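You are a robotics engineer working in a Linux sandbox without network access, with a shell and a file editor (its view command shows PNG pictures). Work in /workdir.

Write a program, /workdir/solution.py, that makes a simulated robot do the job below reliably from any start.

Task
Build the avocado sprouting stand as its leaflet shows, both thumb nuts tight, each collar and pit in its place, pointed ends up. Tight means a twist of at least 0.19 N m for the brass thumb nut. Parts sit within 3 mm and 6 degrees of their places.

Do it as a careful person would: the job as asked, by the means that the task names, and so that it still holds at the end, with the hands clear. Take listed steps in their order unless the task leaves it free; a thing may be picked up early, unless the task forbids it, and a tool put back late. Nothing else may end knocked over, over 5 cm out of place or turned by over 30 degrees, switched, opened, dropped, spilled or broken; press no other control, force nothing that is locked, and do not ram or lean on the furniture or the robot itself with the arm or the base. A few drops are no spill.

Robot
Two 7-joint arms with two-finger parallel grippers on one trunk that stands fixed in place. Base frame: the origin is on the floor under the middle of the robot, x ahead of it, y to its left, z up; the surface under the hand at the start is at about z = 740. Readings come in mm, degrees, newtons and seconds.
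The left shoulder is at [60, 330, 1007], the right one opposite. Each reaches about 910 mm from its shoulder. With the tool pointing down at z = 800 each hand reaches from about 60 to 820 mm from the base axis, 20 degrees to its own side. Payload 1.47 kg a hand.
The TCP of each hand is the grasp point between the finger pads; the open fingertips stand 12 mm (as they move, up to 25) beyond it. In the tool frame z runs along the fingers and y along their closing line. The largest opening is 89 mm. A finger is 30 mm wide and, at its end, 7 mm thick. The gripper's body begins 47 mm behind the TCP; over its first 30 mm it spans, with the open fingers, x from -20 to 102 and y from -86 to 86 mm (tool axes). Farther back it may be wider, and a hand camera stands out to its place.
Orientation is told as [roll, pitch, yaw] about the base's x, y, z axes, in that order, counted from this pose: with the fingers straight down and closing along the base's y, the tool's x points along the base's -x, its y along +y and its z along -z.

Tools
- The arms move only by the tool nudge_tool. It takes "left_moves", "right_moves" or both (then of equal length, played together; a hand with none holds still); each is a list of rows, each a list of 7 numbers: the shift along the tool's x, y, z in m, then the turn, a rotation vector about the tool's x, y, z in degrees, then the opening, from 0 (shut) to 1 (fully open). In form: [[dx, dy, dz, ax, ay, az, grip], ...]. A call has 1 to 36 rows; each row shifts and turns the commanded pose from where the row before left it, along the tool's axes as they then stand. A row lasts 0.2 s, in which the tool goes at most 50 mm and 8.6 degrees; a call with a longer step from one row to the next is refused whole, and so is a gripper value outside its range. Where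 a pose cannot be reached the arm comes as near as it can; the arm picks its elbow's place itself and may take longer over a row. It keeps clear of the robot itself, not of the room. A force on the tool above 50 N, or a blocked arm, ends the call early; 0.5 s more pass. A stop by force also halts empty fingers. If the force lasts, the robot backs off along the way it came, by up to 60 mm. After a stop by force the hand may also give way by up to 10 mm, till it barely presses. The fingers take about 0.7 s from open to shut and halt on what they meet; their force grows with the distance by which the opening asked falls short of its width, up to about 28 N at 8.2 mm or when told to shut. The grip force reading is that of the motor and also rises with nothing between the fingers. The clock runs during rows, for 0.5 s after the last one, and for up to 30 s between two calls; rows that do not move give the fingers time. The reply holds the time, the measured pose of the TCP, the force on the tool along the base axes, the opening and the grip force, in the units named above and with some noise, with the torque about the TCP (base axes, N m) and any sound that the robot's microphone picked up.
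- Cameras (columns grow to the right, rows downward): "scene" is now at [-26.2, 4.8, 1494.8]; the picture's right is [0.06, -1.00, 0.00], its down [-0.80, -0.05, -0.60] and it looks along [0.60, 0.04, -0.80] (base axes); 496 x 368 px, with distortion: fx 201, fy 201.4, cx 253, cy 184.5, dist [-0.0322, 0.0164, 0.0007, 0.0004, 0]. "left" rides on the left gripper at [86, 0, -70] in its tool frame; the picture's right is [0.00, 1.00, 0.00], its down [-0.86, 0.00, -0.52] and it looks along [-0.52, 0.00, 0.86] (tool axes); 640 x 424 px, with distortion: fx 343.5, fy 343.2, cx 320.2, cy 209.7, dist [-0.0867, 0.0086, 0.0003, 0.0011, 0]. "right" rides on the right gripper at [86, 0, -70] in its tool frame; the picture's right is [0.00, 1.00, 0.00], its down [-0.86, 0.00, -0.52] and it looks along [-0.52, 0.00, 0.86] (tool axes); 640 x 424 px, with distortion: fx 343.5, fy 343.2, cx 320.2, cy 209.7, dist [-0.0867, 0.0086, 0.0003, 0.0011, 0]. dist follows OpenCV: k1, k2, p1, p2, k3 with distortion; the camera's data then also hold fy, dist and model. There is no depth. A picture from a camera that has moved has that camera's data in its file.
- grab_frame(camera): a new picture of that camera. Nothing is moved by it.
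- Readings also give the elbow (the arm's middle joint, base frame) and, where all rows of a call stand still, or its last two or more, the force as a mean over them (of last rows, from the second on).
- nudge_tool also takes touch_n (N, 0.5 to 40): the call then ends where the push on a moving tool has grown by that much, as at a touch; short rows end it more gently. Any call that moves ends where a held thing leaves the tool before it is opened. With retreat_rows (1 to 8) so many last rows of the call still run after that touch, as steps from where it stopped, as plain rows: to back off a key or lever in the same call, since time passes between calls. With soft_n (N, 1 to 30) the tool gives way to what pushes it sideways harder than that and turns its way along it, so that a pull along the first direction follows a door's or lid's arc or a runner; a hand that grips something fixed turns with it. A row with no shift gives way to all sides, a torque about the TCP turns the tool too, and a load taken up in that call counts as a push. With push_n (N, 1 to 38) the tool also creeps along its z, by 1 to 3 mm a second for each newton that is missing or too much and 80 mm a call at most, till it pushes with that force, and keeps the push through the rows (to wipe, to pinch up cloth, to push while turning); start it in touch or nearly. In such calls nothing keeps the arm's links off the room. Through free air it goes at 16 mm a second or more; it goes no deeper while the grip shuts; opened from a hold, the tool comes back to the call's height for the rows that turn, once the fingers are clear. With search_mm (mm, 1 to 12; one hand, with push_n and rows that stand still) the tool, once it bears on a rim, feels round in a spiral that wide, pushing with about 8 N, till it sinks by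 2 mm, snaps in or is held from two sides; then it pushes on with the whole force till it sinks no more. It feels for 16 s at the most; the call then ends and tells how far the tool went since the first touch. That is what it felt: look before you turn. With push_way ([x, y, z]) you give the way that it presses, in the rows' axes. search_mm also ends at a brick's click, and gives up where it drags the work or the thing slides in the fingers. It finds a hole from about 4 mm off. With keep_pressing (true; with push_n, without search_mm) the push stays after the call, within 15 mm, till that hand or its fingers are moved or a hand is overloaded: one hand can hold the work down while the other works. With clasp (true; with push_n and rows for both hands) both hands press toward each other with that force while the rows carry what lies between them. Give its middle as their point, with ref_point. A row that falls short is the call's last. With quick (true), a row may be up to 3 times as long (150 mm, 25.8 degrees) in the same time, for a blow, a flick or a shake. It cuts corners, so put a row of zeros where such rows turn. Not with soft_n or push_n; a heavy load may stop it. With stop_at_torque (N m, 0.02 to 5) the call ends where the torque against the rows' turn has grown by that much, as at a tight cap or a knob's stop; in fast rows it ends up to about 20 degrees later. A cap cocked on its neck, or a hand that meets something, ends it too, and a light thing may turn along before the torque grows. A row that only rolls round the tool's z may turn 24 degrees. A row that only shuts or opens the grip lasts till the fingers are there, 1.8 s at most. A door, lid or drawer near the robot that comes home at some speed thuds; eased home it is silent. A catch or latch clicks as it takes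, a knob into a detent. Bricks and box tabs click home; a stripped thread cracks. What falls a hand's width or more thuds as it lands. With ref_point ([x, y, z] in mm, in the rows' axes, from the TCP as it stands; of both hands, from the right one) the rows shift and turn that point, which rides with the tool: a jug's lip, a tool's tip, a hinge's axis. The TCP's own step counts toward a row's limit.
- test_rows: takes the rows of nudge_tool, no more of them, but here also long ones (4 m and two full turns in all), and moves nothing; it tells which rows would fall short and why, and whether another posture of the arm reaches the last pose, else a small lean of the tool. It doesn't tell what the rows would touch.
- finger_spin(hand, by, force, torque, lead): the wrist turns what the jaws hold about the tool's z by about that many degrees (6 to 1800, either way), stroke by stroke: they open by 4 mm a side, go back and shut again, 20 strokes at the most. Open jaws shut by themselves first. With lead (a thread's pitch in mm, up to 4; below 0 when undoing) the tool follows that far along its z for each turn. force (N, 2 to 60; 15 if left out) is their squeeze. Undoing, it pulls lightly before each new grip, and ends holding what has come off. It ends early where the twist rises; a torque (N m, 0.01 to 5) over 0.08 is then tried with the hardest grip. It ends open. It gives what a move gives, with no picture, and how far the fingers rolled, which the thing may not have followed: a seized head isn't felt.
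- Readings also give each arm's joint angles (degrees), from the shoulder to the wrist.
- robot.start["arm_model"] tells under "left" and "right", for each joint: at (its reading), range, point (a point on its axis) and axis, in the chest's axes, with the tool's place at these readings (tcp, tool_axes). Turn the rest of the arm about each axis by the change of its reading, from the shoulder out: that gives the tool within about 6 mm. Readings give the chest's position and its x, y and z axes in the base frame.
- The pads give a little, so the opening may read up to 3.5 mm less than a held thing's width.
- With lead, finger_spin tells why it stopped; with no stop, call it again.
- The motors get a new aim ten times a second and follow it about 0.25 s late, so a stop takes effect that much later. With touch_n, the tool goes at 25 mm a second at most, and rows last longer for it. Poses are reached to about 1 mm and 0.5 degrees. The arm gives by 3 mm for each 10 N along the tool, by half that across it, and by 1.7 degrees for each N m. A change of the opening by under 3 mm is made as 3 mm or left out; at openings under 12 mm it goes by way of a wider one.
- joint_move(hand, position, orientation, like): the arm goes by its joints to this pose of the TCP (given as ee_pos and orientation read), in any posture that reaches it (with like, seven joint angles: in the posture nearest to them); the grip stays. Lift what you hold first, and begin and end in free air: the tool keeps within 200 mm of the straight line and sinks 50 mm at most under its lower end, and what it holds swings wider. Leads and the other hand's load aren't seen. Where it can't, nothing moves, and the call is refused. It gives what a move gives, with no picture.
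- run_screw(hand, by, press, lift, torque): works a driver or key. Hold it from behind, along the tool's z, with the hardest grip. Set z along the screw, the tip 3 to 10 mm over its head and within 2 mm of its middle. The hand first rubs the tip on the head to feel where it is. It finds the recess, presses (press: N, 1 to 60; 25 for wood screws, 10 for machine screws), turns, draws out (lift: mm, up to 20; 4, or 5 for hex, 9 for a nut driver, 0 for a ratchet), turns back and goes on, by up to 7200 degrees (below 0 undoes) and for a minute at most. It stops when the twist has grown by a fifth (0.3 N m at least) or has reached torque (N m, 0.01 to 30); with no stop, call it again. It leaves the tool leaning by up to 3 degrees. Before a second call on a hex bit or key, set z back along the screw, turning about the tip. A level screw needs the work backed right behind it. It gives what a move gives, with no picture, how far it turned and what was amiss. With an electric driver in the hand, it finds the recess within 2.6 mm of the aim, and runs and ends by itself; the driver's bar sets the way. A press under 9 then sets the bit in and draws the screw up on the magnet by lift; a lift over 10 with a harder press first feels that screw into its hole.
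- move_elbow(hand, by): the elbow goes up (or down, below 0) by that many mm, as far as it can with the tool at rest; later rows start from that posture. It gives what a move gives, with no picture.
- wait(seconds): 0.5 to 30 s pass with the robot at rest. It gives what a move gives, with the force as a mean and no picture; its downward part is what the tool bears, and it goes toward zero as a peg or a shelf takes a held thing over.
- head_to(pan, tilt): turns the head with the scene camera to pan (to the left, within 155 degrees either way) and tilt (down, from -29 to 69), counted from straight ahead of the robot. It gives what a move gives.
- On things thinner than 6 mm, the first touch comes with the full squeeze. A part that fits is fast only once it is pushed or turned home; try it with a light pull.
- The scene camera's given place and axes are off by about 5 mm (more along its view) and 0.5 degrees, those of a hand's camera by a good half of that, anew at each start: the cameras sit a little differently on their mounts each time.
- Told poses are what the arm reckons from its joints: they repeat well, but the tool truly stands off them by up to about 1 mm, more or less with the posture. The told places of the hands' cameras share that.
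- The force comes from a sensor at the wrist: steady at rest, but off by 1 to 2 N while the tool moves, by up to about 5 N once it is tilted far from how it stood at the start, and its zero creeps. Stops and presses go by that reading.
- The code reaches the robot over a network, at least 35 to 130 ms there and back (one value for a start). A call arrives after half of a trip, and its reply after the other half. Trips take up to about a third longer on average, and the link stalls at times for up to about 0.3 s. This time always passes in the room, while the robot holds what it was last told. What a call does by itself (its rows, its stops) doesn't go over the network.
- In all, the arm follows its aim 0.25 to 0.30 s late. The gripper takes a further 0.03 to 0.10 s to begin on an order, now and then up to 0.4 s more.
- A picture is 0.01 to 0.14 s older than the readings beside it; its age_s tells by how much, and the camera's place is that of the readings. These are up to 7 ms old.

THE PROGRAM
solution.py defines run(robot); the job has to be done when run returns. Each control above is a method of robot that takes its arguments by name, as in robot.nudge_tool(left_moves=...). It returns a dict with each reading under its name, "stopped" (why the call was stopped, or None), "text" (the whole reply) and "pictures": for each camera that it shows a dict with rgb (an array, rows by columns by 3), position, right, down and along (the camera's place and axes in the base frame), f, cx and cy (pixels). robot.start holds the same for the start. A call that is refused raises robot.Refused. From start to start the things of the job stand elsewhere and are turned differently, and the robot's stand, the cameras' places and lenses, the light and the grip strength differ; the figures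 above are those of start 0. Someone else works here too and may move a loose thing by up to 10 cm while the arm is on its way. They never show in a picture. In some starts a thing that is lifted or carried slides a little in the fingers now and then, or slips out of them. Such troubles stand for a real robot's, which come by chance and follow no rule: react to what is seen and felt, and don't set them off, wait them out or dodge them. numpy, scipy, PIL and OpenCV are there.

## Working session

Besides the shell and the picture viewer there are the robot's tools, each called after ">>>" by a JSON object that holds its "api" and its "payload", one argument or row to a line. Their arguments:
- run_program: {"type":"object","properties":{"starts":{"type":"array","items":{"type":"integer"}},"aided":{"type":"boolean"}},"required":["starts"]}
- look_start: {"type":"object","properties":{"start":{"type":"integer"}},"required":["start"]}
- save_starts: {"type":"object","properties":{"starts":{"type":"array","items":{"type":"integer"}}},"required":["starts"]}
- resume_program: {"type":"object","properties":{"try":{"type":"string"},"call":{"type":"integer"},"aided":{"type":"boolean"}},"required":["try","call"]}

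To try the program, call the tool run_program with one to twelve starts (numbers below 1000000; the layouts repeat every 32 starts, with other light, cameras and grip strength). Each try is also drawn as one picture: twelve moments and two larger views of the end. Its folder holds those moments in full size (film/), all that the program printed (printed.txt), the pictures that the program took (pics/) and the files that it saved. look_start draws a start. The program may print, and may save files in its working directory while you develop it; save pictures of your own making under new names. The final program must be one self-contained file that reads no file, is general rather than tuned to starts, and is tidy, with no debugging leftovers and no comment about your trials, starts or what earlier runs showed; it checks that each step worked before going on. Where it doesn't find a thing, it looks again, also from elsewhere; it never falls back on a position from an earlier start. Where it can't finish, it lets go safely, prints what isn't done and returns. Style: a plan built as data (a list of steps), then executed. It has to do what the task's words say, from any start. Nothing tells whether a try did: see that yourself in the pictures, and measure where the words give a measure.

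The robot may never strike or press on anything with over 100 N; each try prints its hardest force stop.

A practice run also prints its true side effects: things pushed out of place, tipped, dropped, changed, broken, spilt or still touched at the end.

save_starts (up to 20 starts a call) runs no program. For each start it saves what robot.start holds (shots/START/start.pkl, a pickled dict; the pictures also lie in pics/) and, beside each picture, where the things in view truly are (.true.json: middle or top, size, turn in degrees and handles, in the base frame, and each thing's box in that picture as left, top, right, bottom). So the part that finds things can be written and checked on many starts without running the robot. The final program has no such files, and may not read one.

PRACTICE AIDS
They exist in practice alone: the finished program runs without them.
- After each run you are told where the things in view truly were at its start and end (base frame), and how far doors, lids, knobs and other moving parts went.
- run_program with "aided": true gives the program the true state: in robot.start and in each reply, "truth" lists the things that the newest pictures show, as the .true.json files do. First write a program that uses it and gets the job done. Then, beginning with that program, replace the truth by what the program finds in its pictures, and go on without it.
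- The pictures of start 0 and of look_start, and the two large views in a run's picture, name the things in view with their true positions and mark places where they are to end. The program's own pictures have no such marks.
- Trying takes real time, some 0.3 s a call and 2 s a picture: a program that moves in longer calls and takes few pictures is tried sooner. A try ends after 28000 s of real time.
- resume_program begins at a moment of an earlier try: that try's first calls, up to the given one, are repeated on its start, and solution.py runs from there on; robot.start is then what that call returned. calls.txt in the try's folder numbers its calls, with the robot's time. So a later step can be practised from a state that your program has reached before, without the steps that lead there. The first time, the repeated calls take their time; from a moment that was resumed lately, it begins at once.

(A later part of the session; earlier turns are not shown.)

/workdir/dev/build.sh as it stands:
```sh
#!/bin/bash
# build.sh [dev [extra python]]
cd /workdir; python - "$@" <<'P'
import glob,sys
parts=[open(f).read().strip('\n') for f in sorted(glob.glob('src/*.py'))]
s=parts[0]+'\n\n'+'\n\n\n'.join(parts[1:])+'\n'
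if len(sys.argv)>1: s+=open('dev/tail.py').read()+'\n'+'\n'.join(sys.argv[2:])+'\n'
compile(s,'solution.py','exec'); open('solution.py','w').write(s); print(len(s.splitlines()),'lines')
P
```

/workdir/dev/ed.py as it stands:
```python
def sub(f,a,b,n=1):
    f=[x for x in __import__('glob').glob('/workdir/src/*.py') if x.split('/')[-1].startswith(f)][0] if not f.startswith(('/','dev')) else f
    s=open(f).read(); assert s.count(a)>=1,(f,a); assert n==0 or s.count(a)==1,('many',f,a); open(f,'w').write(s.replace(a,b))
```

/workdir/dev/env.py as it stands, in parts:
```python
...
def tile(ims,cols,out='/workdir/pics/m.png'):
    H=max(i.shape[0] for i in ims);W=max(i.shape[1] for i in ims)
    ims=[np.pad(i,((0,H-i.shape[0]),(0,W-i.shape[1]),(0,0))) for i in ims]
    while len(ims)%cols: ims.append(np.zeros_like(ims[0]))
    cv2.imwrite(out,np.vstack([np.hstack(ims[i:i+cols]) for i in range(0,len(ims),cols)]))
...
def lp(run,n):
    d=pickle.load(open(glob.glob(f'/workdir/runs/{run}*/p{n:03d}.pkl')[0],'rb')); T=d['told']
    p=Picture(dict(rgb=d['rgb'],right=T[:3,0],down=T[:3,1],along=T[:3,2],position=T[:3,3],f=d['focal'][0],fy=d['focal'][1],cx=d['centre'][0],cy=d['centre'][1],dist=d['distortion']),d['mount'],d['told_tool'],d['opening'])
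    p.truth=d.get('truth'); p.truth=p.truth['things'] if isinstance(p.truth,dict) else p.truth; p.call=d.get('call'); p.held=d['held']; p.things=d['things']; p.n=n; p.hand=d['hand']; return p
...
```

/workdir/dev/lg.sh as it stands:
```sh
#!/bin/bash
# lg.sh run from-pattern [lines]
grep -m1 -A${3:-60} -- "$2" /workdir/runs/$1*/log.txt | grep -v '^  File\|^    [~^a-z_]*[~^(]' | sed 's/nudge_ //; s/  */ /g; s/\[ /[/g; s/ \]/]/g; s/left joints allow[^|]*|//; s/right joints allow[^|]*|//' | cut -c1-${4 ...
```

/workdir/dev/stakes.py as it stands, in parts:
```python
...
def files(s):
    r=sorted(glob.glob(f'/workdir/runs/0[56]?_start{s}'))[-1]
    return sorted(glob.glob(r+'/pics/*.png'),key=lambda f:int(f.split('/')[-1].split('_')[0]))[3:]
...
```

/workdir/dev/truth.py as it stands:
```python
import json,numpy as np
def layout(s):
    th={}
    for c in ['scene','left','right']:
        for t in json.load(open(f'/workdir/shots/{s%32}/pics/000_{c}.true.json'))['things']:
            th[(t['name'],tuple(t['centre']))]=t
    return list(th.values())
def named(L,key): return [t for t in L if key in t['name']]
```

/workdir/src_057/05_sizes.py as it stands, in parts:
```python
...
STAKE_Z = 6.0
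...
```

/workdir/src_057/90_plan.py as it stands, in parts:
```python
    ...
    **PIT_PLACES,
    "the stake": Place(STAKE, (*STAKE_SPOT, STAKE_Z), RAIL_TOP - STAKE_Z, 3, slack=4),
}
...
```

```bash
cd /workdir && dev/lg.sh 060 "#47 " 45 130; echo; dev/lg.sh 061 "MOVE STAKE" 55 130; sed -i "s#r=sorted(glob.glob(f'/workdir/runs/0\[56\]?_start{s}'))\[-1\]#r=sorted(glob.glob(f'/workdir/runs/05[0-8]_start{s}'))[-1]#" dev/stakes.py; grep -n "r=sorted" dev/stakes.py; python - <<'E'
exec(open('/workdir/dev/env.py').read())
tile([cv2.resize(lp(r,n).rgb[100:424,220:420,::-1].copy(),None,fx=1.7,fy=1.7) for r,n in (('060',6),('060',7),('061',6),('061',7))],4)
E
```

```text
 #47 t1232 r n2 p[646.7 -92.9 961.4] a[-120.8 8.2 -0.3] F[-1.6 0.6 0.5] w6.1 
 #48 t1234 r n10 {'touch_n': 3} p[647.6 -91.9 957.3] a[-120.8 8.2 -0.2] F[-1. 0.8 0.8] w6.1 STOP row 5: touch q[10 28 14 83 -1 63 
LOWER STAKE False pecks 16 [0.1 0.9 8.3] tilt 1.4
 #49 t1236 r n8 p[648.2 -89.4 1042.8] a[-120.8 7.8 0.] F[-1.3 0.8 0.1] w6.1 q[11 29 14 68 -2 78 -36]
 #50 t1238 r n6 p[643.9 -97.1 1043.7] a[-120.3 9.5 0.2] F[-1.5 0.5 0.7] w6.1 
 meas STAND p[8] ag0.77 at[624.6 -55.8 740.] d[-0.1 0.1 -0.] r[-0. 0. -0.]
 tip p8 [1.4 1.5 0.] from hole [1.5 0.3 12.]
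 home [644.3 -96.5 949.]
 #52 t1239 r n2 p[644.5 -96. 1041.6] a[-120.9 9.6 -0.] F[-1.5 0.6 6.7] w6.1 
 #53 t1240 r n36 {'touch_n': 3} p[644.5 -95.7 1041.6] a[-120.9 9.2 -0.] F[-1.7 0.8 0.7] w6.1 STOP row 4: touch q[10 26 14 73 0 74 
 tip p9 [-2.9 -2.8 -9.4] from hole [-1.8 -1.7 0.]
 #55 t1241 r n2 p[643.4 -97.5 1045.2] a[-120.8 9.9 0.2] F[-1.5 0.7 0.1] w6.1 
 #56 t1243 r n36 {'touch_n': 3} p[643.3 -97.5 1041.4] a[-120.8 9.9 0.2] F[-1.5 0.8 0.9] w6.1 STOP row 5: touch q[9 25 14 75 0 73 -
 tip p10 [0.2 -0.2 -0.2] from hole [-1. -1.8 0.]
 #58 t1244 r n2 p[643.5 -96.6 1045.6] a[-120.9 10.3 -0.] F[-1.6 0.5 -0.1] w6.1 
 #59 t1252 r n36 {'touch_n': 3} p[644.8 -95.7 976.6] a[-120.9 10.3 -0.] F[-1.4 0.5 0.1] w6.1 q[9 26 14 84 0 62 -38]
 #60 t1253 r n11 {'touch_n': 3} p[645. -95.3 974.3] a[-120.9 10.3 -0.] F[-1.2 0.7 0.5] w6.1 STOP row 4: touch q[9 26 14 85 0 62 -3
 #61 t1254 r n2 p[647.7 -89.6 977.8] a[-120.6 8.3 0.2] F[-1.4 0.7 0.2] w6.1 
 #62 t1256 r n13 {'touch_n': 3} p[648.2 -89.6 973.6] a[-120.6 8.4 0.2] F[-1.6 0.6 0.7] w6.1 STOP row 6: touch q[10 28 14 81 -2 65 
 #63 t1257 r n2 p[646.9 -89.6 977.7] a[-120.6 8.3 0.2] F[-1.5 0.8 0.1] w6.1 
 #64 t1260 r n13 {'touch_n': 3} p[647.3 -91. 959.2] a[-120.6 8.3 0.1] F[-1.8 0.4 -0.3] w6.1 STOP row 11: touch q[10 28 14 83 -2 63
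LOWER STAKE True pecks 4 [-0.3 -0.2 0.6] tilt 1.9
 #65 t1261 r n2 p[647.4 -90.1 960.5] a[-120.6 8.3 0.1] F[-1.4 0.5 0.1] w28.1 
 #66 t1262 r n3 p[647.1 -90.4 1015.1] a[-120.6 8.3 0.1] F[-1.3 0.2 0.1] w28.1 
 meas STAND p[11] ag0.81 at[624.6 -55.6 740.] d[0.1 0.3 -0.] r[-0. 0. -0.]
 study STAKE p[11] ag1.45 at[645.9 -94.2 746.] d[0.8 0.7 0.] r[0. -0. -0.]
 study STAKE p[11] ag1.24 at[649. -88.4 748.5] d[1.8 2.3 2.5] r[1.3 -0.7 0.]
SITS STAKE True 1 [0.8 0.7 0.] tilt 0.0 [-0. -0.] 
 #68 t1267 r n14 p[341.1 -469.6 1071.9] a[160. 15.1 0.1] F[-1.6 0.3 0.1] w28.1 q[-19 -46 -6 142 -4 69 -3]
END t1267 cpu 4 pics 11

 MOVE STAKE [732.9 -446.9 752.] right final=True to [645.1 -95.1 746.] cost 13 [165. 10. 0.] c2 [-121. 10. -0.] c11
 #7 t1170 r n14 p[729.6 -446.4 1011.] a[164.9 9.9 0.2] F[-1. 0.6 -0.7] w28.5 q[-7 35 -4 63 2 72 4]
 study STAKE p[4] ag1.90 at[733.7 -448.9 752.] d[0.8 -2.1 -0.] r[0. -0. -0.]
 #9 t1171 r n1 p[731.6 -448.4 995.7] a[164.9 10. 0.2] F[-1.5 0.7 0.5] w28.5 
 #10 t1173 r n1 {'touch_n': 6} p[731.5 -448.2 954.9] a[164.9 9.9 0.2] F[-1.1 0.6 0.3] w28.5 
 study STAKE p[5] ag1.89 at[734.1 -448.8 752.] d[0.4 0.1 -0.] r[0. -0. -0.]
 #12 t1175 r n2 p[731.5 -448.2 955.1] a[164.9 10. 0.1] F[-1.3 0.8 0.5] w6.1 
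 hold p6 (1.5, 0.05, 0.05) ag0.63 [-0.1 0. 0. -0. -0. -0.]
 hold p6 (4, 5, 6) ag0.91 [0.6 0. -1.5 0. -3.5 0.]
 hold p6 (0.05, 5, 3) ag0.91 [0. 0. -0.7 0. -3.3 -0.]
 #14 t1177 r n5 p[730.9 -448.1 1004.9] a[164.9 9.9 0.2] F[-1.1 0.4 -0.4] w6.1 
 #15 t1183 r n23 p[642.6 -96.9 1043.5] a[-120.4 10.2 0.2] F[-1.4 0.8 0.3] w6.1 q[9 24 14 75 0 73 -38]
 meas STAND p[7] ag0.81 at[624.4 -55.8 740.] d[-0.1 0. -0.] r[-0. 0. -0.]
 tip p7 [-0.9 -0.6 -0.] from hole [-1.2 0. 11.5]
 home [643.6 -97.4 949.]
 #17 t1184 r n2 p[642.8 -98. 1036.2] a[-120.5 10.2 0.2] F[-1.2 0.7 0.1] w6.1 
 #18 t1192 r n36 {'touch_n': 3} p[644.1 -96.5 967.3] a[-120.4 10.2 0.2] F[-0.8 0.4 0.2] w6.1 q[9 26 14 86 0 61 -39]
 #19 t1193 r n11 {'touch_n': 3} p[644.5 -96.4 964.8] a[-120.4 10.3 0.2] F[-1. 0.8 0.6] w6.1 STOP row 4: touch q[9 26 14 86 0 61 -3
 #20 t1194 r n2 p[647.1 -93.5 969.] a[-120.7 9.2 -0.2] F[-1.5 0.7 0.] w6.1 
 #21 t1197 r n13 {'touch_n': 3} p[646.9 -93.2 948.7] a[-120.7 9.3 -0.2] F[-1. 0.7 0.9] w6.1 STOP row 13: touch q[9 28 14 85 0 60 -
LOWER STAKE True pecks 1 [0.5 1.8 -0.4] tilt 1.1
 #22 t1198 r n2 p[646.9 -93.2 948.8] a[-120.7 9.3 -0.2] F[-0.9 0.8 0.1] w28.1 
 #23 t1200 r n3 p[647.2 -93.7 1002.7] a[-120.7 9.2 -0.3] F[-1. 0.8 -0.5] w28.1 
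 meas STAND p[8] ag0.81 at[624.7 -55.9 740.] d[0.2 -0. -0.] r[-0. 0. -0.1]
 study STAKE p[8] ag1.39 at[648.2 -91.3 746.] d[3.1 3.8 0.] r[0. 0. -0.]
 study STAKE p[8] ag1.47 at[647. -92.2 748.] d[3.6 4.5 2.] r[-0.5 0.6 -0.]
SITS STAKE False 1 [3.1 3.8 0.] tilt 0.0 [0. -0.] 
 #25 t1203 r n10 p[648.2 -91.2 1006.3] a[-57.9 0.1 0.1] F[-1. 0.8 0.4] w88.9 q[9 36 21 63 -12 84 -94]
 #27 t1206 r n15 p[648.6 -91.1 1006.5] a[-157.8 0.2 -0.1] F[-1. 1.1 0.5] w88.9 q[19 34 6 63 -3 83 1]
 #29 t1210 r n15 p[648.3 -91.4 1006.1] a[101.9 0. 0.1] F[-0.9 0.9 0.3] w88.9 q[28 35 -10 62 6 83 97]
 meas STAND p[9, 10, 11] ag0.81 at[624.8 -56.2 740.] d[0.1 -0.3 -0.] r[-0. 0. 0.]
 study STAKE p[9, 10, 11] ag1.08 at[647.6 -93.1 746.] d[2.4 2.4 0.] r[-0. 0. 0.]
 study STAKE p[9, 10, 11] ag1.77 at[644.5 -96.7 744.9] d[2.5 2.9 -1.2] r[-1.4 1.1 0.]
SITS STAKE True 3 [-0.8 -1.3 -1.1] tilt 1.7 [1.1 1.4] 
 #31 t1214 r n14 p[338.6 -469.3 1070.5] a[160.3 15.2 -0.1] F[-1.3 0.4 0.1] w88.9 q[18 -55 -29 140 -28 77 20]
END t1214 cpu 4 pics 11
12:    r=sorted(glob.glob(f'/workdir/runs/05[0-8]_start{s}'))[-1]
```

View /workdir/pics/m.png

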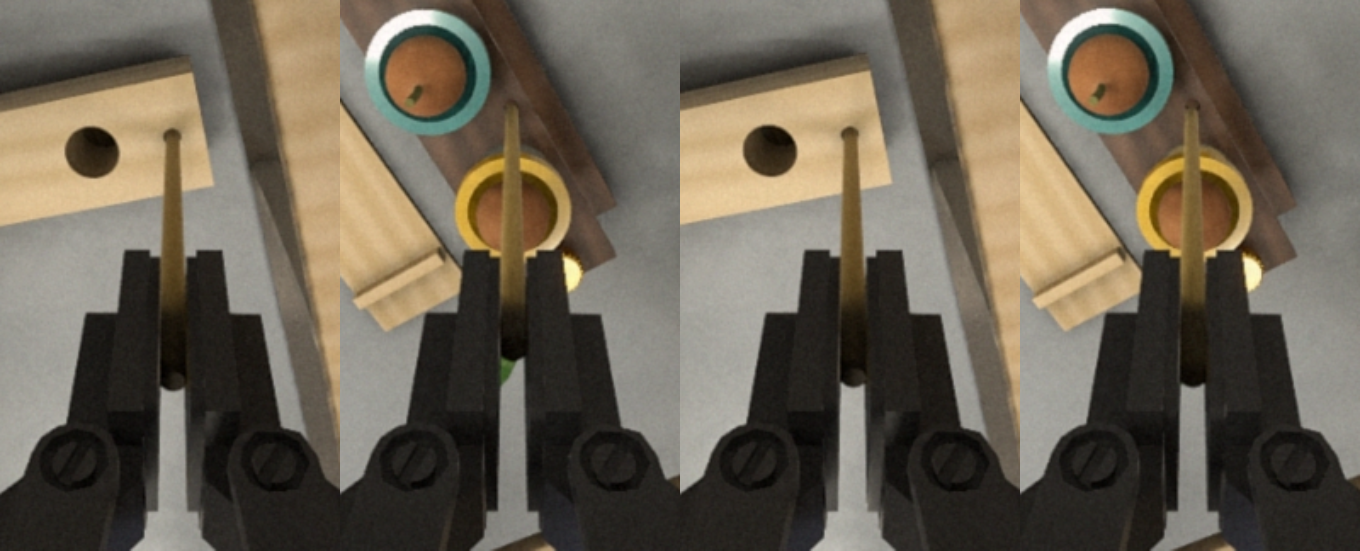

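```bash
cd /workdir && python - <<'E'
exec(open('dev/ed.py').read())
sub('90','RAIL_TOP - STAKE_Z, 3, slack=4)','RAIL_TOP - STAKE_Z, 3, slack=11)')
E
python dev/x_stake.py 625 '
_low=Builder.lower; _N["f"]=0
def _lower(s,h,seat,*a,**k):
    _N["f"]+=1
    if _N["f"]<=4: return False
    return _low(s,h,seat,*a,**k)
Builder.lower=_lower'
```

```text
2826 lines
rack moved [ 0.79 -1.79  0.  ]
472 472
try 058_start625 call 446
```

>>> {"api": "resume_program", "payload": {
  "try": "058_start625",
  "call": 446
}}

```text
start 625: the program ran to its end; ended at 1296 s after 76 calls; force stops 0; side effects: none; picture: runs/062_start625/film.png
truly, at the start (base frame, mm): sprouting stand base middle [625.0, -55.0, 751.0], turned -90.0 degrees; stand post middle [513.0, 199.0, 791.0], turned -108.0 degrees; stand post middle [496.0, 146.0, 791.0], turned -108.0 degrees; vase rail middle [409.0, -132.0, 748.0], turned 60.0 degrees; glass vase middle [421.0, 176.0, 790.0], turned 148.0 degrees; white pit collar middle [621.0, -414.0, 749.0], turned -91.0 degrees; bare avocado pit middle [739.0, -352.0, 809.0], turned -93.0 degrees; glass vase middle [729.0, 304.0, 790.0], turned -22.0 degrees; teal pit collar middle [628.0, -288.0, 749.0], turned 62.0 degrees; sprouted avocado pit middle [735.0, -412.0, 807.0], turned -93.0 degrees; glass vase middle [716.0, 60.0, 790.0], turned -10.0 degrees; yellow pit collar middle [466.0, -361.0, 749.0], turned -126.0 degrees; leafy avocado pit middle [720.0, -79.0, 755.0], turned -174.0 degrees; bamboo stake middle [733.0, -447.0, 852.0], turned -93.0 degrees; brass thumb nut middle [603.0, 285.0, 748.0], turned 65.0 degrees; brass thumb nut middle [683.0, 137.0, 748.0], turned 174.0 degrees
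truly, at the end (base frame, mm): sprouting stand base middle [624.0, -56.0, 751.0], turned -91.0 degrees; stand post middle [625.0, 75.0, 793.0], turned 177.0 degrees; stand post middle [623.0, -186.0, 793.0], turned -93.0 degrees; vase rail middle [625.0, -55.0, 824.0], turned -91.0 degrees; glass vase middle [625.0, 23.0, 806.0], turned 118.0 degrees; white pit collar middle [626.0, 23.0, 857.0], turned -2.0 degrees; bare avocado pit middle [626.0, 23.0, 874.0], turned -94.0 degrees; glass vase middle [624.0, -55.0, 806.0], turned -64.0 degrees; teal pit collar middle [625.0, -56.0, 857.0], turned 77.0 degrees; sprouted avocado pit middle [625.0, -56.0, 871.0], turned -20.0 degrees; glass vase middle [624.0, -133.0, 806.0], turned -40.0 degrees; yellow pit collar middle [624.0, -133.0, 857.0], turned -82.0 degrees; leafy avocado pit middle [624.0, -131.0, 893.0], turned 69.0 degrees; bamboo stake middle [646.0, -94.0, 846.0], turned -90.0 degrees; brass thumb nut middle [625.0, 75.0, 837.0], turned 35.0 degrees; brass thumb nut middle [623.0, -186.0, 837.0], turned 24.0 degrees
Trouble with the stake: the part does not go into its place.
The stand is built.
```

```bash
cd /workdir && dev/lg.sh 062 "back into its hole" 75 150 | grep -v "study\|hold p"; python dev/x_stake.py 612
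```

```text
TROUBLE the stake does not go back into its hole
 #26 t1197 r n1 p[731.6 -447.5 1014.7] a[164.9 10.1 0.1] F[-1. 0.6 -0.2] w6.1 
 #27 t1200 r n12 p[339.7 -469.7 1069.8] a[159.7 14.9 -0.1] F[-0.5 0.6 -0.6] w6.1 q[-14 -46 -10 142 -7 69 0]
 #28 t1204 r n21 p[359.3 -89.7 834.] a[90.3 -59.7 -0.1] F[-0.1 1.2 0.6] w6.1 q[-8 2 20 154 88 57 28]
 home [360. -90. 804.9]
 #30 t1206 r n2 p[360.5 -90. 829.3] a[90.3 -59.6 -0.1] F[-0.7 0.8 0.2] w6.1 
 #31 t1209 r n16 {'touch_n': 3} p[359.7 -91. 799.6] a[90.3 -59.8 -0.1] F[-0.7 0.9 0.7] w6.1 q[-7 10 20 152 90 54 21]
LOWER STAKE True pecks 0 [-0.7 -0.9 -5.2] tilt 0.1
 #32 t1211 r n2 p[359.7 -91. 799.7] a[90.3 -59.8 -0.1] F[-0.7 0.8 0.2] w28.1 
 #33 t1212 r n3 p[360.2 -91.2 854.5] a[90.2 -59.7 -0.1] F[-1.5 1.1 0.1] w28.1 
 #34 t1217 r n22 p[411.8 -329.3 1046.2] a[-179.8 30.8 0.4] F[-1.6 0.5 -0.5] w88.9 q[-3 -50 3 155 3 44 -3]
 #35 t1218 r joint_ n0 p[411.8 -329.4 1046.2] a[180. 30.9 -0.2] F[-1.4 1. 0.] w88.9 
 #36 t1222 r n15 p[359.9 4.9 873.1] a[128.3 0.2 -0.2] F[-1.3 1. 0.2] w88.9 q[-11 6 60 130 -8 47 106]
 #38 t1225 r n15 p[360.4 4.9 873.2] a[-131.9 0. 0.] F[-1.3 0.6 0.1] w88.9 q[-28 15 78 129 -20 50 15]
 #40 t1229 r n15 p[359.9 4.9 874.] a[-31.5 0. 0.] F[-1.3 1. 0.5] w88.9 q[-33 38 89 126 -45 62 -68]
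EXAMINED STAKE True [360.4 103.6 742.2] [0. -1. 0.] 
 MOVE STAKE [360.4 103.6 742.2] left final=True to [645.1 -95.1 746.] cost 57 [90. -30. -0.] c24 [169. 60. 0.] c33
 #42 t1238 r n25 p[411.8 -329.8 1046.2] a[180. 31. 0.1] F[-1.7 0.5 -0.5] w88.9 q[-134 62 146 152 -47 60 36]
 #43 t1242 r joint_ n0 p[412.3 -328.9 1045.6] a[-179.9 30.9 -0.2] F[-1.4 0.2 -0.7] w88.9 
 #44 t1244 r n5 p[339.2 -470.2 1070.3] a[159.9 15.1 -0.] F[-1.4 0.8 -0.2] w88.9 
 #45 t1246 l n5 p[412.5 331.9 1045.8] a[-179.8 31.2 0.1] F[0.3 0.4 -0.2] w28.1 
 #46 t1248 l joint_ n0 p[412. 329.3 1045.9] a[179.7 31.1 -0.2] F[0.1 0.1 -0.2] w28.1 
 #47 t1253 l n20 p[361.9 -74. 825.6] a[90.4 -29.6 0.1] F[0.2 0.1 -0.4] w28.1 q[42 39 23 89 -26 84 -16]
 #49 t1254 l n1 p[362.2 -74.1 810.4] a[90.4 -29.5 0.1] F[0.9 0.6 -0.4] w28.1 
 #50 t1257 l n1 {'touch_n': 6} p[361.9 -74.8 770.1] a[90. -29.5 0.2] F[0.6 0. -0.3] w28.1 
 #52 t1258 l n2 p[361.8 -74.7 769.9] a[90. -29.5 0.2] F[0.5 0.2 -0.5] w6.1 
 #54 t1259 l n1 p[361.7 -74.2 780.4] a[90. -29.5 0.2] F[0.9 0.6 -0.5] w6.1 
 #55 t1264 l n23 p[507.7 -91. 1041.6] a[169.1 60.3 -0.2] F[-0.1 0.2 -0.5] w6.1 q[28 4 23 118 -85 35 104]
 meas STAND p[18] ag0.89 at[624.9 -56.4 740.] d[0.3 -0.5 0.] r[-0. 0. 0.2]
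 #57 t1267 l n7 p[618.7 -90.8 1018.3] a[169.5 60.4 0.1] F[0.1 0.7 -0.6] w6.1 
 tip p19 [-1.9 -1.3 -0.] from hole [-1.9 -2.2 10.8]
 home [619.1 -90.7 924.3]
 #59 t1268 l n2 p[618.7 -90.5 1011.] a[169.2 60.8 -0.6] F[0.1 0.5 -0.5] w6.1 
 #60 t1270 l n36 {'touch_n': 3} p[619.1 -90.9 1006.6] a[169.2 60.8 -0.6] F[-0.3 0.6 0.6] w6.1 STOP row 5: touch q[26 21 17 102 -94 30 104]
 tip p20 [0.2 0.1 0.4] from hole [0.4 -0.8 0.]
 #62 t1271 l n2 p[619.1 -90.7 1010.6] a[169.2 60.8 -0.5] F[0.3 0.4 -0.8] w6.1 
 #63 t1272 l n36 {'touch_n': 3} p[618.4 -91.1 1006.5] a[169.3 61.1 -0.5] F[0. 0.7 0.1] w6.1 STOP row 5: touch q[26 21 16 102 -94 30 105]
 tip p21 [-0.4 0.6 0.2] from hole [0.2 -0.5 0.]
 #65 t1273 l n2 p[618.9 -90. 1010.7] a[169.3 60.6 -0.4] F[0. 0.4 -0.8] w6.1 
 #66 t1281 l n36 {'touch_n': 3} p[619.8 -90.1 939.7] a[169.3 60.6 -0.5] F[0.1 0.8 -0.3] w6.1 q[28 27 15 103 -105 31 116]
 #67 t1282 l n11 {'touch_n': 3} p[620.1 -90.5 939.6] a[169.2 60.6 -0.4] F[0.1 0.5 0.5] w6.1 STOP row 3: touch q[28 27 15 102 -105 31 116]
 #68 t1283 l n2 p[622. -88.7 943.7] a[169.6 60.1 0.2] F[-0.1 0.5 -0.4] w6.1 
 #69 t1286 l n13 {'touch_n': 3} p[622.1 -88.8 923.8] a[169.7 60.5 0.8] F[0.3 0.2 0.1] w6.1 STOP row 13: touch q[28 29 15 102 -108 31 120]
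LOWER STAKE True pecks 3 [1.4 -0.9 0.] tilt 1.0
 #70 t1288 l n2 p[622.1 -88.8 923.7] a[169.7 60.5 0.8] F[0.2 0.2 -0.5] w17.9 
 #71 t1289 l n3 p[575.4 -79.4 950.6] a[169.7 60.5 0.8] F[0.1 0.6 -0.8] w17.9 
 meas STAND p[22] ag0.82 at[624.9 -56.2 740.] d[-0. 0.2 0.] r[-0. 0. -0.]
2820 lines
rack moved [-31.17   0.01   0.  ]
251 251
try 056_start612 call 439
```

>>> {"api": "resume_program", "payload": {
  "try": "056_start612",
  "call": 439
}}

```text
start 612: the program ran to its end; ended at 1224 s after 30 calls; force stops 0; side effects: none; picture: runs/063_start612/film.png
truly, at the start (base frame, mm): sprouting stand base middle [637.0, 16.0, 751.0], turned -87.0 degrees; stand post middle [459.0, 235.0, 791.0], turned -90.0 degrees; stand post middle [459.0, 179.0, 791.0], turned -90.0 degrees; vase rail middle [461.0, -226.0, 744.0], turned -68.0 degrees; glass vase middle [439.0, 89.0, 790.0], turned -37.0 degrees; white pit collar middle [631.0, -354.0, 749.0], turned -170.0 degrees; bare avocado pit middle [752.0, -255.0, 809.0], turned -82.0 degrees; glass vase middle [621.0, 214.0, 790.0], turned -24.0 degrees; teal pit collar middle [642.0, -202.0, 749.0], turned -55.0 degrees; sprouted avocado pit middle [760.0, -315.0, 807.0], turned -82.0 degrees; glass vase middle [641.0, 369.0, 790.0], turned 147.0 degrees; yellow pit collar middle [541.0, -235.0, 749.0], turned -90.0 degrees; leafy avocado pit middle [789.0, -207.0, 755.0], turned -159.0 degrees; bamboo stake middle [765.0, -350.0, 852.0], turned -82.0 degrees; brass thumb nut middle [713.0, 293.0, 748.0], turned 55.0 degrees; brass thumb nut middle [602.0, 302.0, 748.0], turned -5.0 degrees
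truly, at the end (base frame, mm): sprouting stand base middle [636.0, 15.0, 751.0], turned -87.0 degrees; stand post middle [642.0, -115.0, 793.0], turned -180.0 degrees; stand post middle [630.0, 145.0, 793.0], turned -90.0 degrees; vase rail middle [636.0, 16.0, 824.0], turned -87.0 degrees; glass vase middle [632.0, 93.0, 806.0], turned -64.0 degrees; white pit collar middle [633.0, 93.0, 857.0], turned -123.0 degrees; bare avocado pit middle [633.0, 93.0, 874.0], turned -110.0 degrees; glass vase middle [640.0, -63.0, 806.0], turned -67.0 degrees; teal pit collar middle [637.0, 15.0, 857.0], turned -8.0 degrees; sprouted avocado pit middle [637.0, 15.0, 871.0], turned -82.0 degrees; glass vase middle [637.0, 15.0, 806.0], turned 119.0 degrees; yellow pit collar middle [640.0, -62.0, 857.0], turned -57.0 degrees; leafy avocado pit middle [642.0, -61.0, 893.0], turned 45.0 degrees; bamboo stake middle [659.0, -22.0, 846.0], turned -18.0 degrees; brass thumb nut middle [630.0, 145.0, 837.0], turned 13.0 degrees; brass thumb nut middle [642.0, -115.0, 837.0], turned 28.0 degrees
The stand is built.
```

```bash
cd /workdir && dev/lg.sh 063 "MOVE STAKE" 90 130 | grep -v " n2 "
```

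```text
 MOVE STAKE [732.9 -349.7 752.] right final=True to [658.6 -23.1 746.] cost 14 [-180. 10. 0.] c2 [-118. 10. -0.] c12
 #7 t1179 r n22 p[729.4 -350.3 1012.4] a[-179.9 10.2 0.1] F[0. -0.2 0.1] w28.4 q[-3 32 2 68 -1 69 -1]
 study STAKE p[4] ag1.63 at[734.7 -349.8 752.] d[1.8 -0.1 -0.] r[-0. 0. 0.]
 #9 t1181 r n1 p[731.5 -349.9 993.8] a[179.7 10. 0.1] F[0.4 -0.3 -0.4] w28.4 
 #10 t1183 r n1 {'touch_n': 6} p[732.3 -349.9 954.5] a[179.7 10.1 0.1] F[-0.1 0.1 -0.2] w28.4 
 study STAKE p[5] ag1.61 at[734.6 -349.6 752.] d[-0.1 0.2 -0.] r[-0. 0. 0.]
 hold p6 (1.5, 0.05, 0.05) ag0.50 [-0. -0. 0. -0. -0. -0.]
 hold p6 (4, 5, 6) ag0.91 [-1.2 0. 0.2 -0. -5.7 -0.]
 hold p6 (0.05, 5, 3) ag0.91 [-0. 0. -1.1 -0. -5.9 -0.]
 #14 t1187 r n5 p[731.8 -350. 1004.3] a[-179.8 10. 0.1] F[0. -0.1 -0.5] w5.9 
 #15 t1192 r n21 p[657.3 -25.3 1042.4] a[-117.7 10.1 -0.1] F[0. -0.4 -0.7] w5.9 q[15 37 17 57 -4 79 -33]
 meas STAND p[7] ag0.62 at[636.1 14.9 740.] d[0.2 -0.1 -0.] r[-0. 0. 0.2]
 tip p7 [-4.3 -7.9 -0.] from hole [-5.2 -7.8 10.7]
 home [657.4 -26. 948.8]
 #18 t1202 r n36 {'touch_n': 3} p[657.5 -24.9 965.4] a[-117.5 12.6 -0.1] F[0.2 -0.1 -0.3] w5.9 q[12 34 18 75 -3 62 -35]
 #19 t1205 r n11 {'touch_n': 3} p[658.2 -24.5 948.8] a[-117.5 12.7 -0.] F[0. -0.1 0.1] w5.9 STOP row 11: touch q[12 34 18 77 -3 60
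LOWER STAKE True pecks 0 [0.4 1.1 0.] tilt 0.1
 #21 t1207 r n3 p[657.4 -24.7 1003.9] a[-117.4 12.7 0.] F[-0.2 -0.1 -0.7] w28.1 
 meas STAND p[8] ag0.75 at[635.4 15.5 740.] d[-0.6 0.7 -0.] r[-0. 0. -0.3]
 study STAKE p[8] ag1.39 at[660.9 -19. 746.] d[2.9 3.6 -0.] r[-0. -0. 0.]
 study STAKE p[8] ag1.47 at[659.2 -22.4 746.4] d[1. 0.4 0.4] r[-0.1 -0.1 0.]
SITS STAKE False 1 [2.9 3.6 -0.] tilt 0.0 [-0. 0.] 
 #23 t1211 r n12 p[641.8 -28.7 1005.7] a[-52.7 0.1 0.1] F[0. -0.1 -0.9] w88.8 q[15 43 24 52 -16 88 -93]
 #25 t1215 r n15 p[642. -28.3 1006.] a[-152.8 -0. 0.1] F[-0.1 -0.1 -0.5] w88.8 q[23 42 8 51 -6 87 3]
 #27 t1219 r n15 p[641.9 -28.3 1005.6] a[107.7 -0.1 0.1] F[0.1 0. -0.4] w88.8 q[31 42 -7 51 5 87 98]
 meas STAND p[9, 10, 11] ag0.86 at[636.2 14.6 740.] d[0.8 -0.9 -0.] r[0. 0. 0.2]
 study STAKE p[9, 10, 11] ag1.48 at[659.2 -23. 746.] d[0.3 0.4 -0.] r[-0. -0. -0.]
 study STAKE p[9, 10, 11] ag1.68 at[659.8 -23.2 744.7] d[-0. 0.5 -1.3] r[-0.1 -0.3 0.]
SITS STAKE True 3 [1. 0.2 -1.3] tilt 0.3 [-0.3 0.1] 
 #29 t1224 r n16 p[339.9 -469.8 1069.2] a[160.2 15. -0.1] F[-0.3 -0.1 -0.4] w88.8 q[17 -55 -29 140 -28 77 20]
END t1224 cpu 5 pics 11
```

```bash
cd /workdir && ls && cat dev/build.sh && diff -r src src_057 | head -300
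```

```text
dev
log.txt
pics
runs
scenes
shots
solution.py
solution_035.py
solution_040.py
solution_046.py
solution_054.py
solution_055.py
solution_057.py
src
src_035
src_040
src_045
src_046
src_054
src_055
src_057
start0
tools_summ.py
#!/bin/bash
# build.sh [dev [extra python]]
cd /workdir; python - "$@" <<'P'
import glob,sys
parts=[open(f).read().strip('\n') for f in sorted(glob.glob('src/*.py'))]
s=parts[0]+'\n\n'+'\n\n\n'.join(parts[1:])+'\n'
if len(sys.argv)>1: s+=open('dev/tail.py').read()+'\n'+'\n'.join(sys.argv[2:])+'\n'
compile(s,'solution.py','exec'); open('solution.py','w').write(s); print(len(s.splitlines()),'lines')
P
diff -r src/70_planning.py src_057/70_planning.py
340,349d339
<     def laying_down(self, hand):
<         """A pose on the open table for the held stake, as flat as its grip allows, with the hand's stance there; or None."""
<         grip, spots = Grip(inverse(hand.hold), (0, 180)), self.free_spots(hand.part, 1, ())
<         for slope, spot in itertools.product((0, 10, 20), spots[:120]):
<             pose = spot @ frame(turn=rotation((0, -slope, 0)))
<             stance = self.stance(hand, hand.part, pose, grip, 20, self.HOPELESS)
<             if stance:
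<                 return pose @ flat(0, 0, 0, stance.turn), stance
<         return None
< 
diff -r src/80_building.py src_057/80_building.py
73,74c73
<         tip_in_hole = part.kind is STAKE and tilt(part.pose) < 10
<         hand.hold = anyhow if better > agreement + 0.25 and not tip_in_hole else hand.hold if picture.flat else level
---
>         hand.hold = anyhow if better > agreement + 0.25 else hand.hold if picture.flat else level
124,127c123
<         """Swing the held stake about the pads till its tip lies where it shows against the rail, at its height or a known one.
< 
<         A finger may hide some of the tip's width, on the side to which the camera sits off the middle.
<         """
---
>         """Swing the held stake about the pads till its tip lies where it shows against the rail, at its height or a known one."""
129,130c125
<         ahead, closing = unit((picture.eye - pose[:3, 3]) * (1, 1, 0)), picture.tool[:3, 1]
<         hidden_side = np.cross(ahead, UP) * math.copysign(1, (np.cross(ahead, UP) @ closing) * ((picture.eye - pad) @ closing))
---
>         ahead = unit((picture.eye - pose[:3, 3]) * (1, 1, 0))
132c127
<         pixels = picture.pixels(pose[:3, 3] + along[:, None, None] * ahead + across[:, None] * hidden_side)
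---
>         pixels = picture.pixels(pose[:3, 3] + along[:, None, None] * ahead + across[:, None] * np.cross(ahead, UP))
134c129
<         stretches = ndimage.find_objects(ndimage.label(straw[:, (across > -1.6) & (across < 0.1)].max(1) > 0.13)[0])
---
>         stretches = ndimage.find_objects(ndimage.label(straw[:, len(across) // 2] > 0.13)[0])
138,139c133
<             hidden = max(0.0, STAKE.width - 0.25 * np.sum(straw[end - 14] > 0.13))
<             tip = picture.on_level(pixels[end - 8, middle], pose[2, 3] if height is None else height) + hidden / 2 * hidden_side
---
>             tip = picture.on_level(pixels[end - 8, middle], pose[2, 3] if height is None else height)
211,214c205
<         down = self.lower(hand, shifted(pose, -TURNING_ROOM * UP), depth, 3, slack=TURNING_ROOM + 8)
<         if not down and part.kind is STAKE and tilt(pose) < 10:
<             hand.origin = self.planner.laying_down(hand) or hand.origin
<             raise Trouble("the stake does not go back into its hole")
---
>         self.lower(hand, shifted(pose, -TURNING_ROOM * UP), depth, 3, slack=TURNING_ROOM + 8)
238c229
<         """Bring the held part into its place. Where the part or the fingers would hide the stand, that is looked at from in front."""
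---
>         """Bring the held part into its place."""
240d230
<         aside = {RAIL: 75.0, VASE: 75.0, STAKE: 110.0 * (move.place.tool[2, 2] > -0.8)}.get(place.kind, 0.0)
247c237
<             picture = self.hover(hand, seat(), aside)
---
>             picture = self.hover(hand, seat(), 75.0 * (place.kind in (RAIL, VASE)))
250c240
<                 self.sight_tip(hand, self.hover(hand, seat()) if aside else picture)
---
>                 self.sight_tip(hand, picture)
diff -r src/90_plan.py src_057/90_plan.py
26c26
<     "the stake": Place(STAKE, (*STAKE_SPOT, STAKE_Z), RAIL_TOP - STAKE_Z, 3, slack=11),
---
>     "the stake": Place(STAKE, (*STAKE_SPOT, STAKE_Z), RAIL_TOP - STAKE_Z, 3, slack=4),
```

```bash
cd /workdir && dev/build.sh && cp solution.py solution_064.py && cp -r src src_064 && mv dev/ends.txt dev/ends_057.txt; tail -30 solution.py; grep -n -i "debug\|imwrite\|open(\|truth\|pickle" solution.py; ps aux | grep python | head
```

```text
2713 lines
    **{f"the vase at {label}": Place(VASE, (x, 0, VASE_Z), RAIL_TOP - VASE_Z, 5) for label, x in LABELS.items()},
    **{f"the {name} collar": Place(kind, (x, 0, COLLAR_Z), SPIGOT + 2, 5) for (name, kind), x in zip(COLLARS.items(), LABELS.values())},
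    **PIT_PLACES,
    "the stake": Place(STAKE, (*STAKE_SPOT, STAKE_Z), RAIL_TOP - STAKE_Z, 3, slack=11),
}

PLAN = [
    ("finding the base and the parts", Builder.survey, ()),
    ("making room around the base", Builder.make_room, ()),
    *[(name, Builder.build_in, (place,)) for name, place in PARTS.items()],
    ("putting back what was slid aside", Builder.put_back, ()),
    *[(f"pressing on {name}", Builder.press_home, (place,)) for name, place in PARTS.items() if place.kind is NUT],
    ("the last check", Builder.check_all, (list(PIT_PLACES.values()),)),
]


def run(robot):
    builder = Builder(robot, list(PARTS.values()))
    pending = list(PLAN)
    try:
        while pending:
            builder.step, action, arguments = pending[0]
            action(builder, *arguments)
            pending.pop(0)
        print("The stand is built.")
    except MISHAPS as trouble:
        print(f"Stopped because {trouble}. Not done: {', '.join(name for name, _, _ in pending)}.")
    finally:
        with contextlib.suppress(*MISHAPS):
            builder.clear_off()
agent    15400  0.0  0.0   4320  2636 ?        S    03:55   0:00 grep python
```

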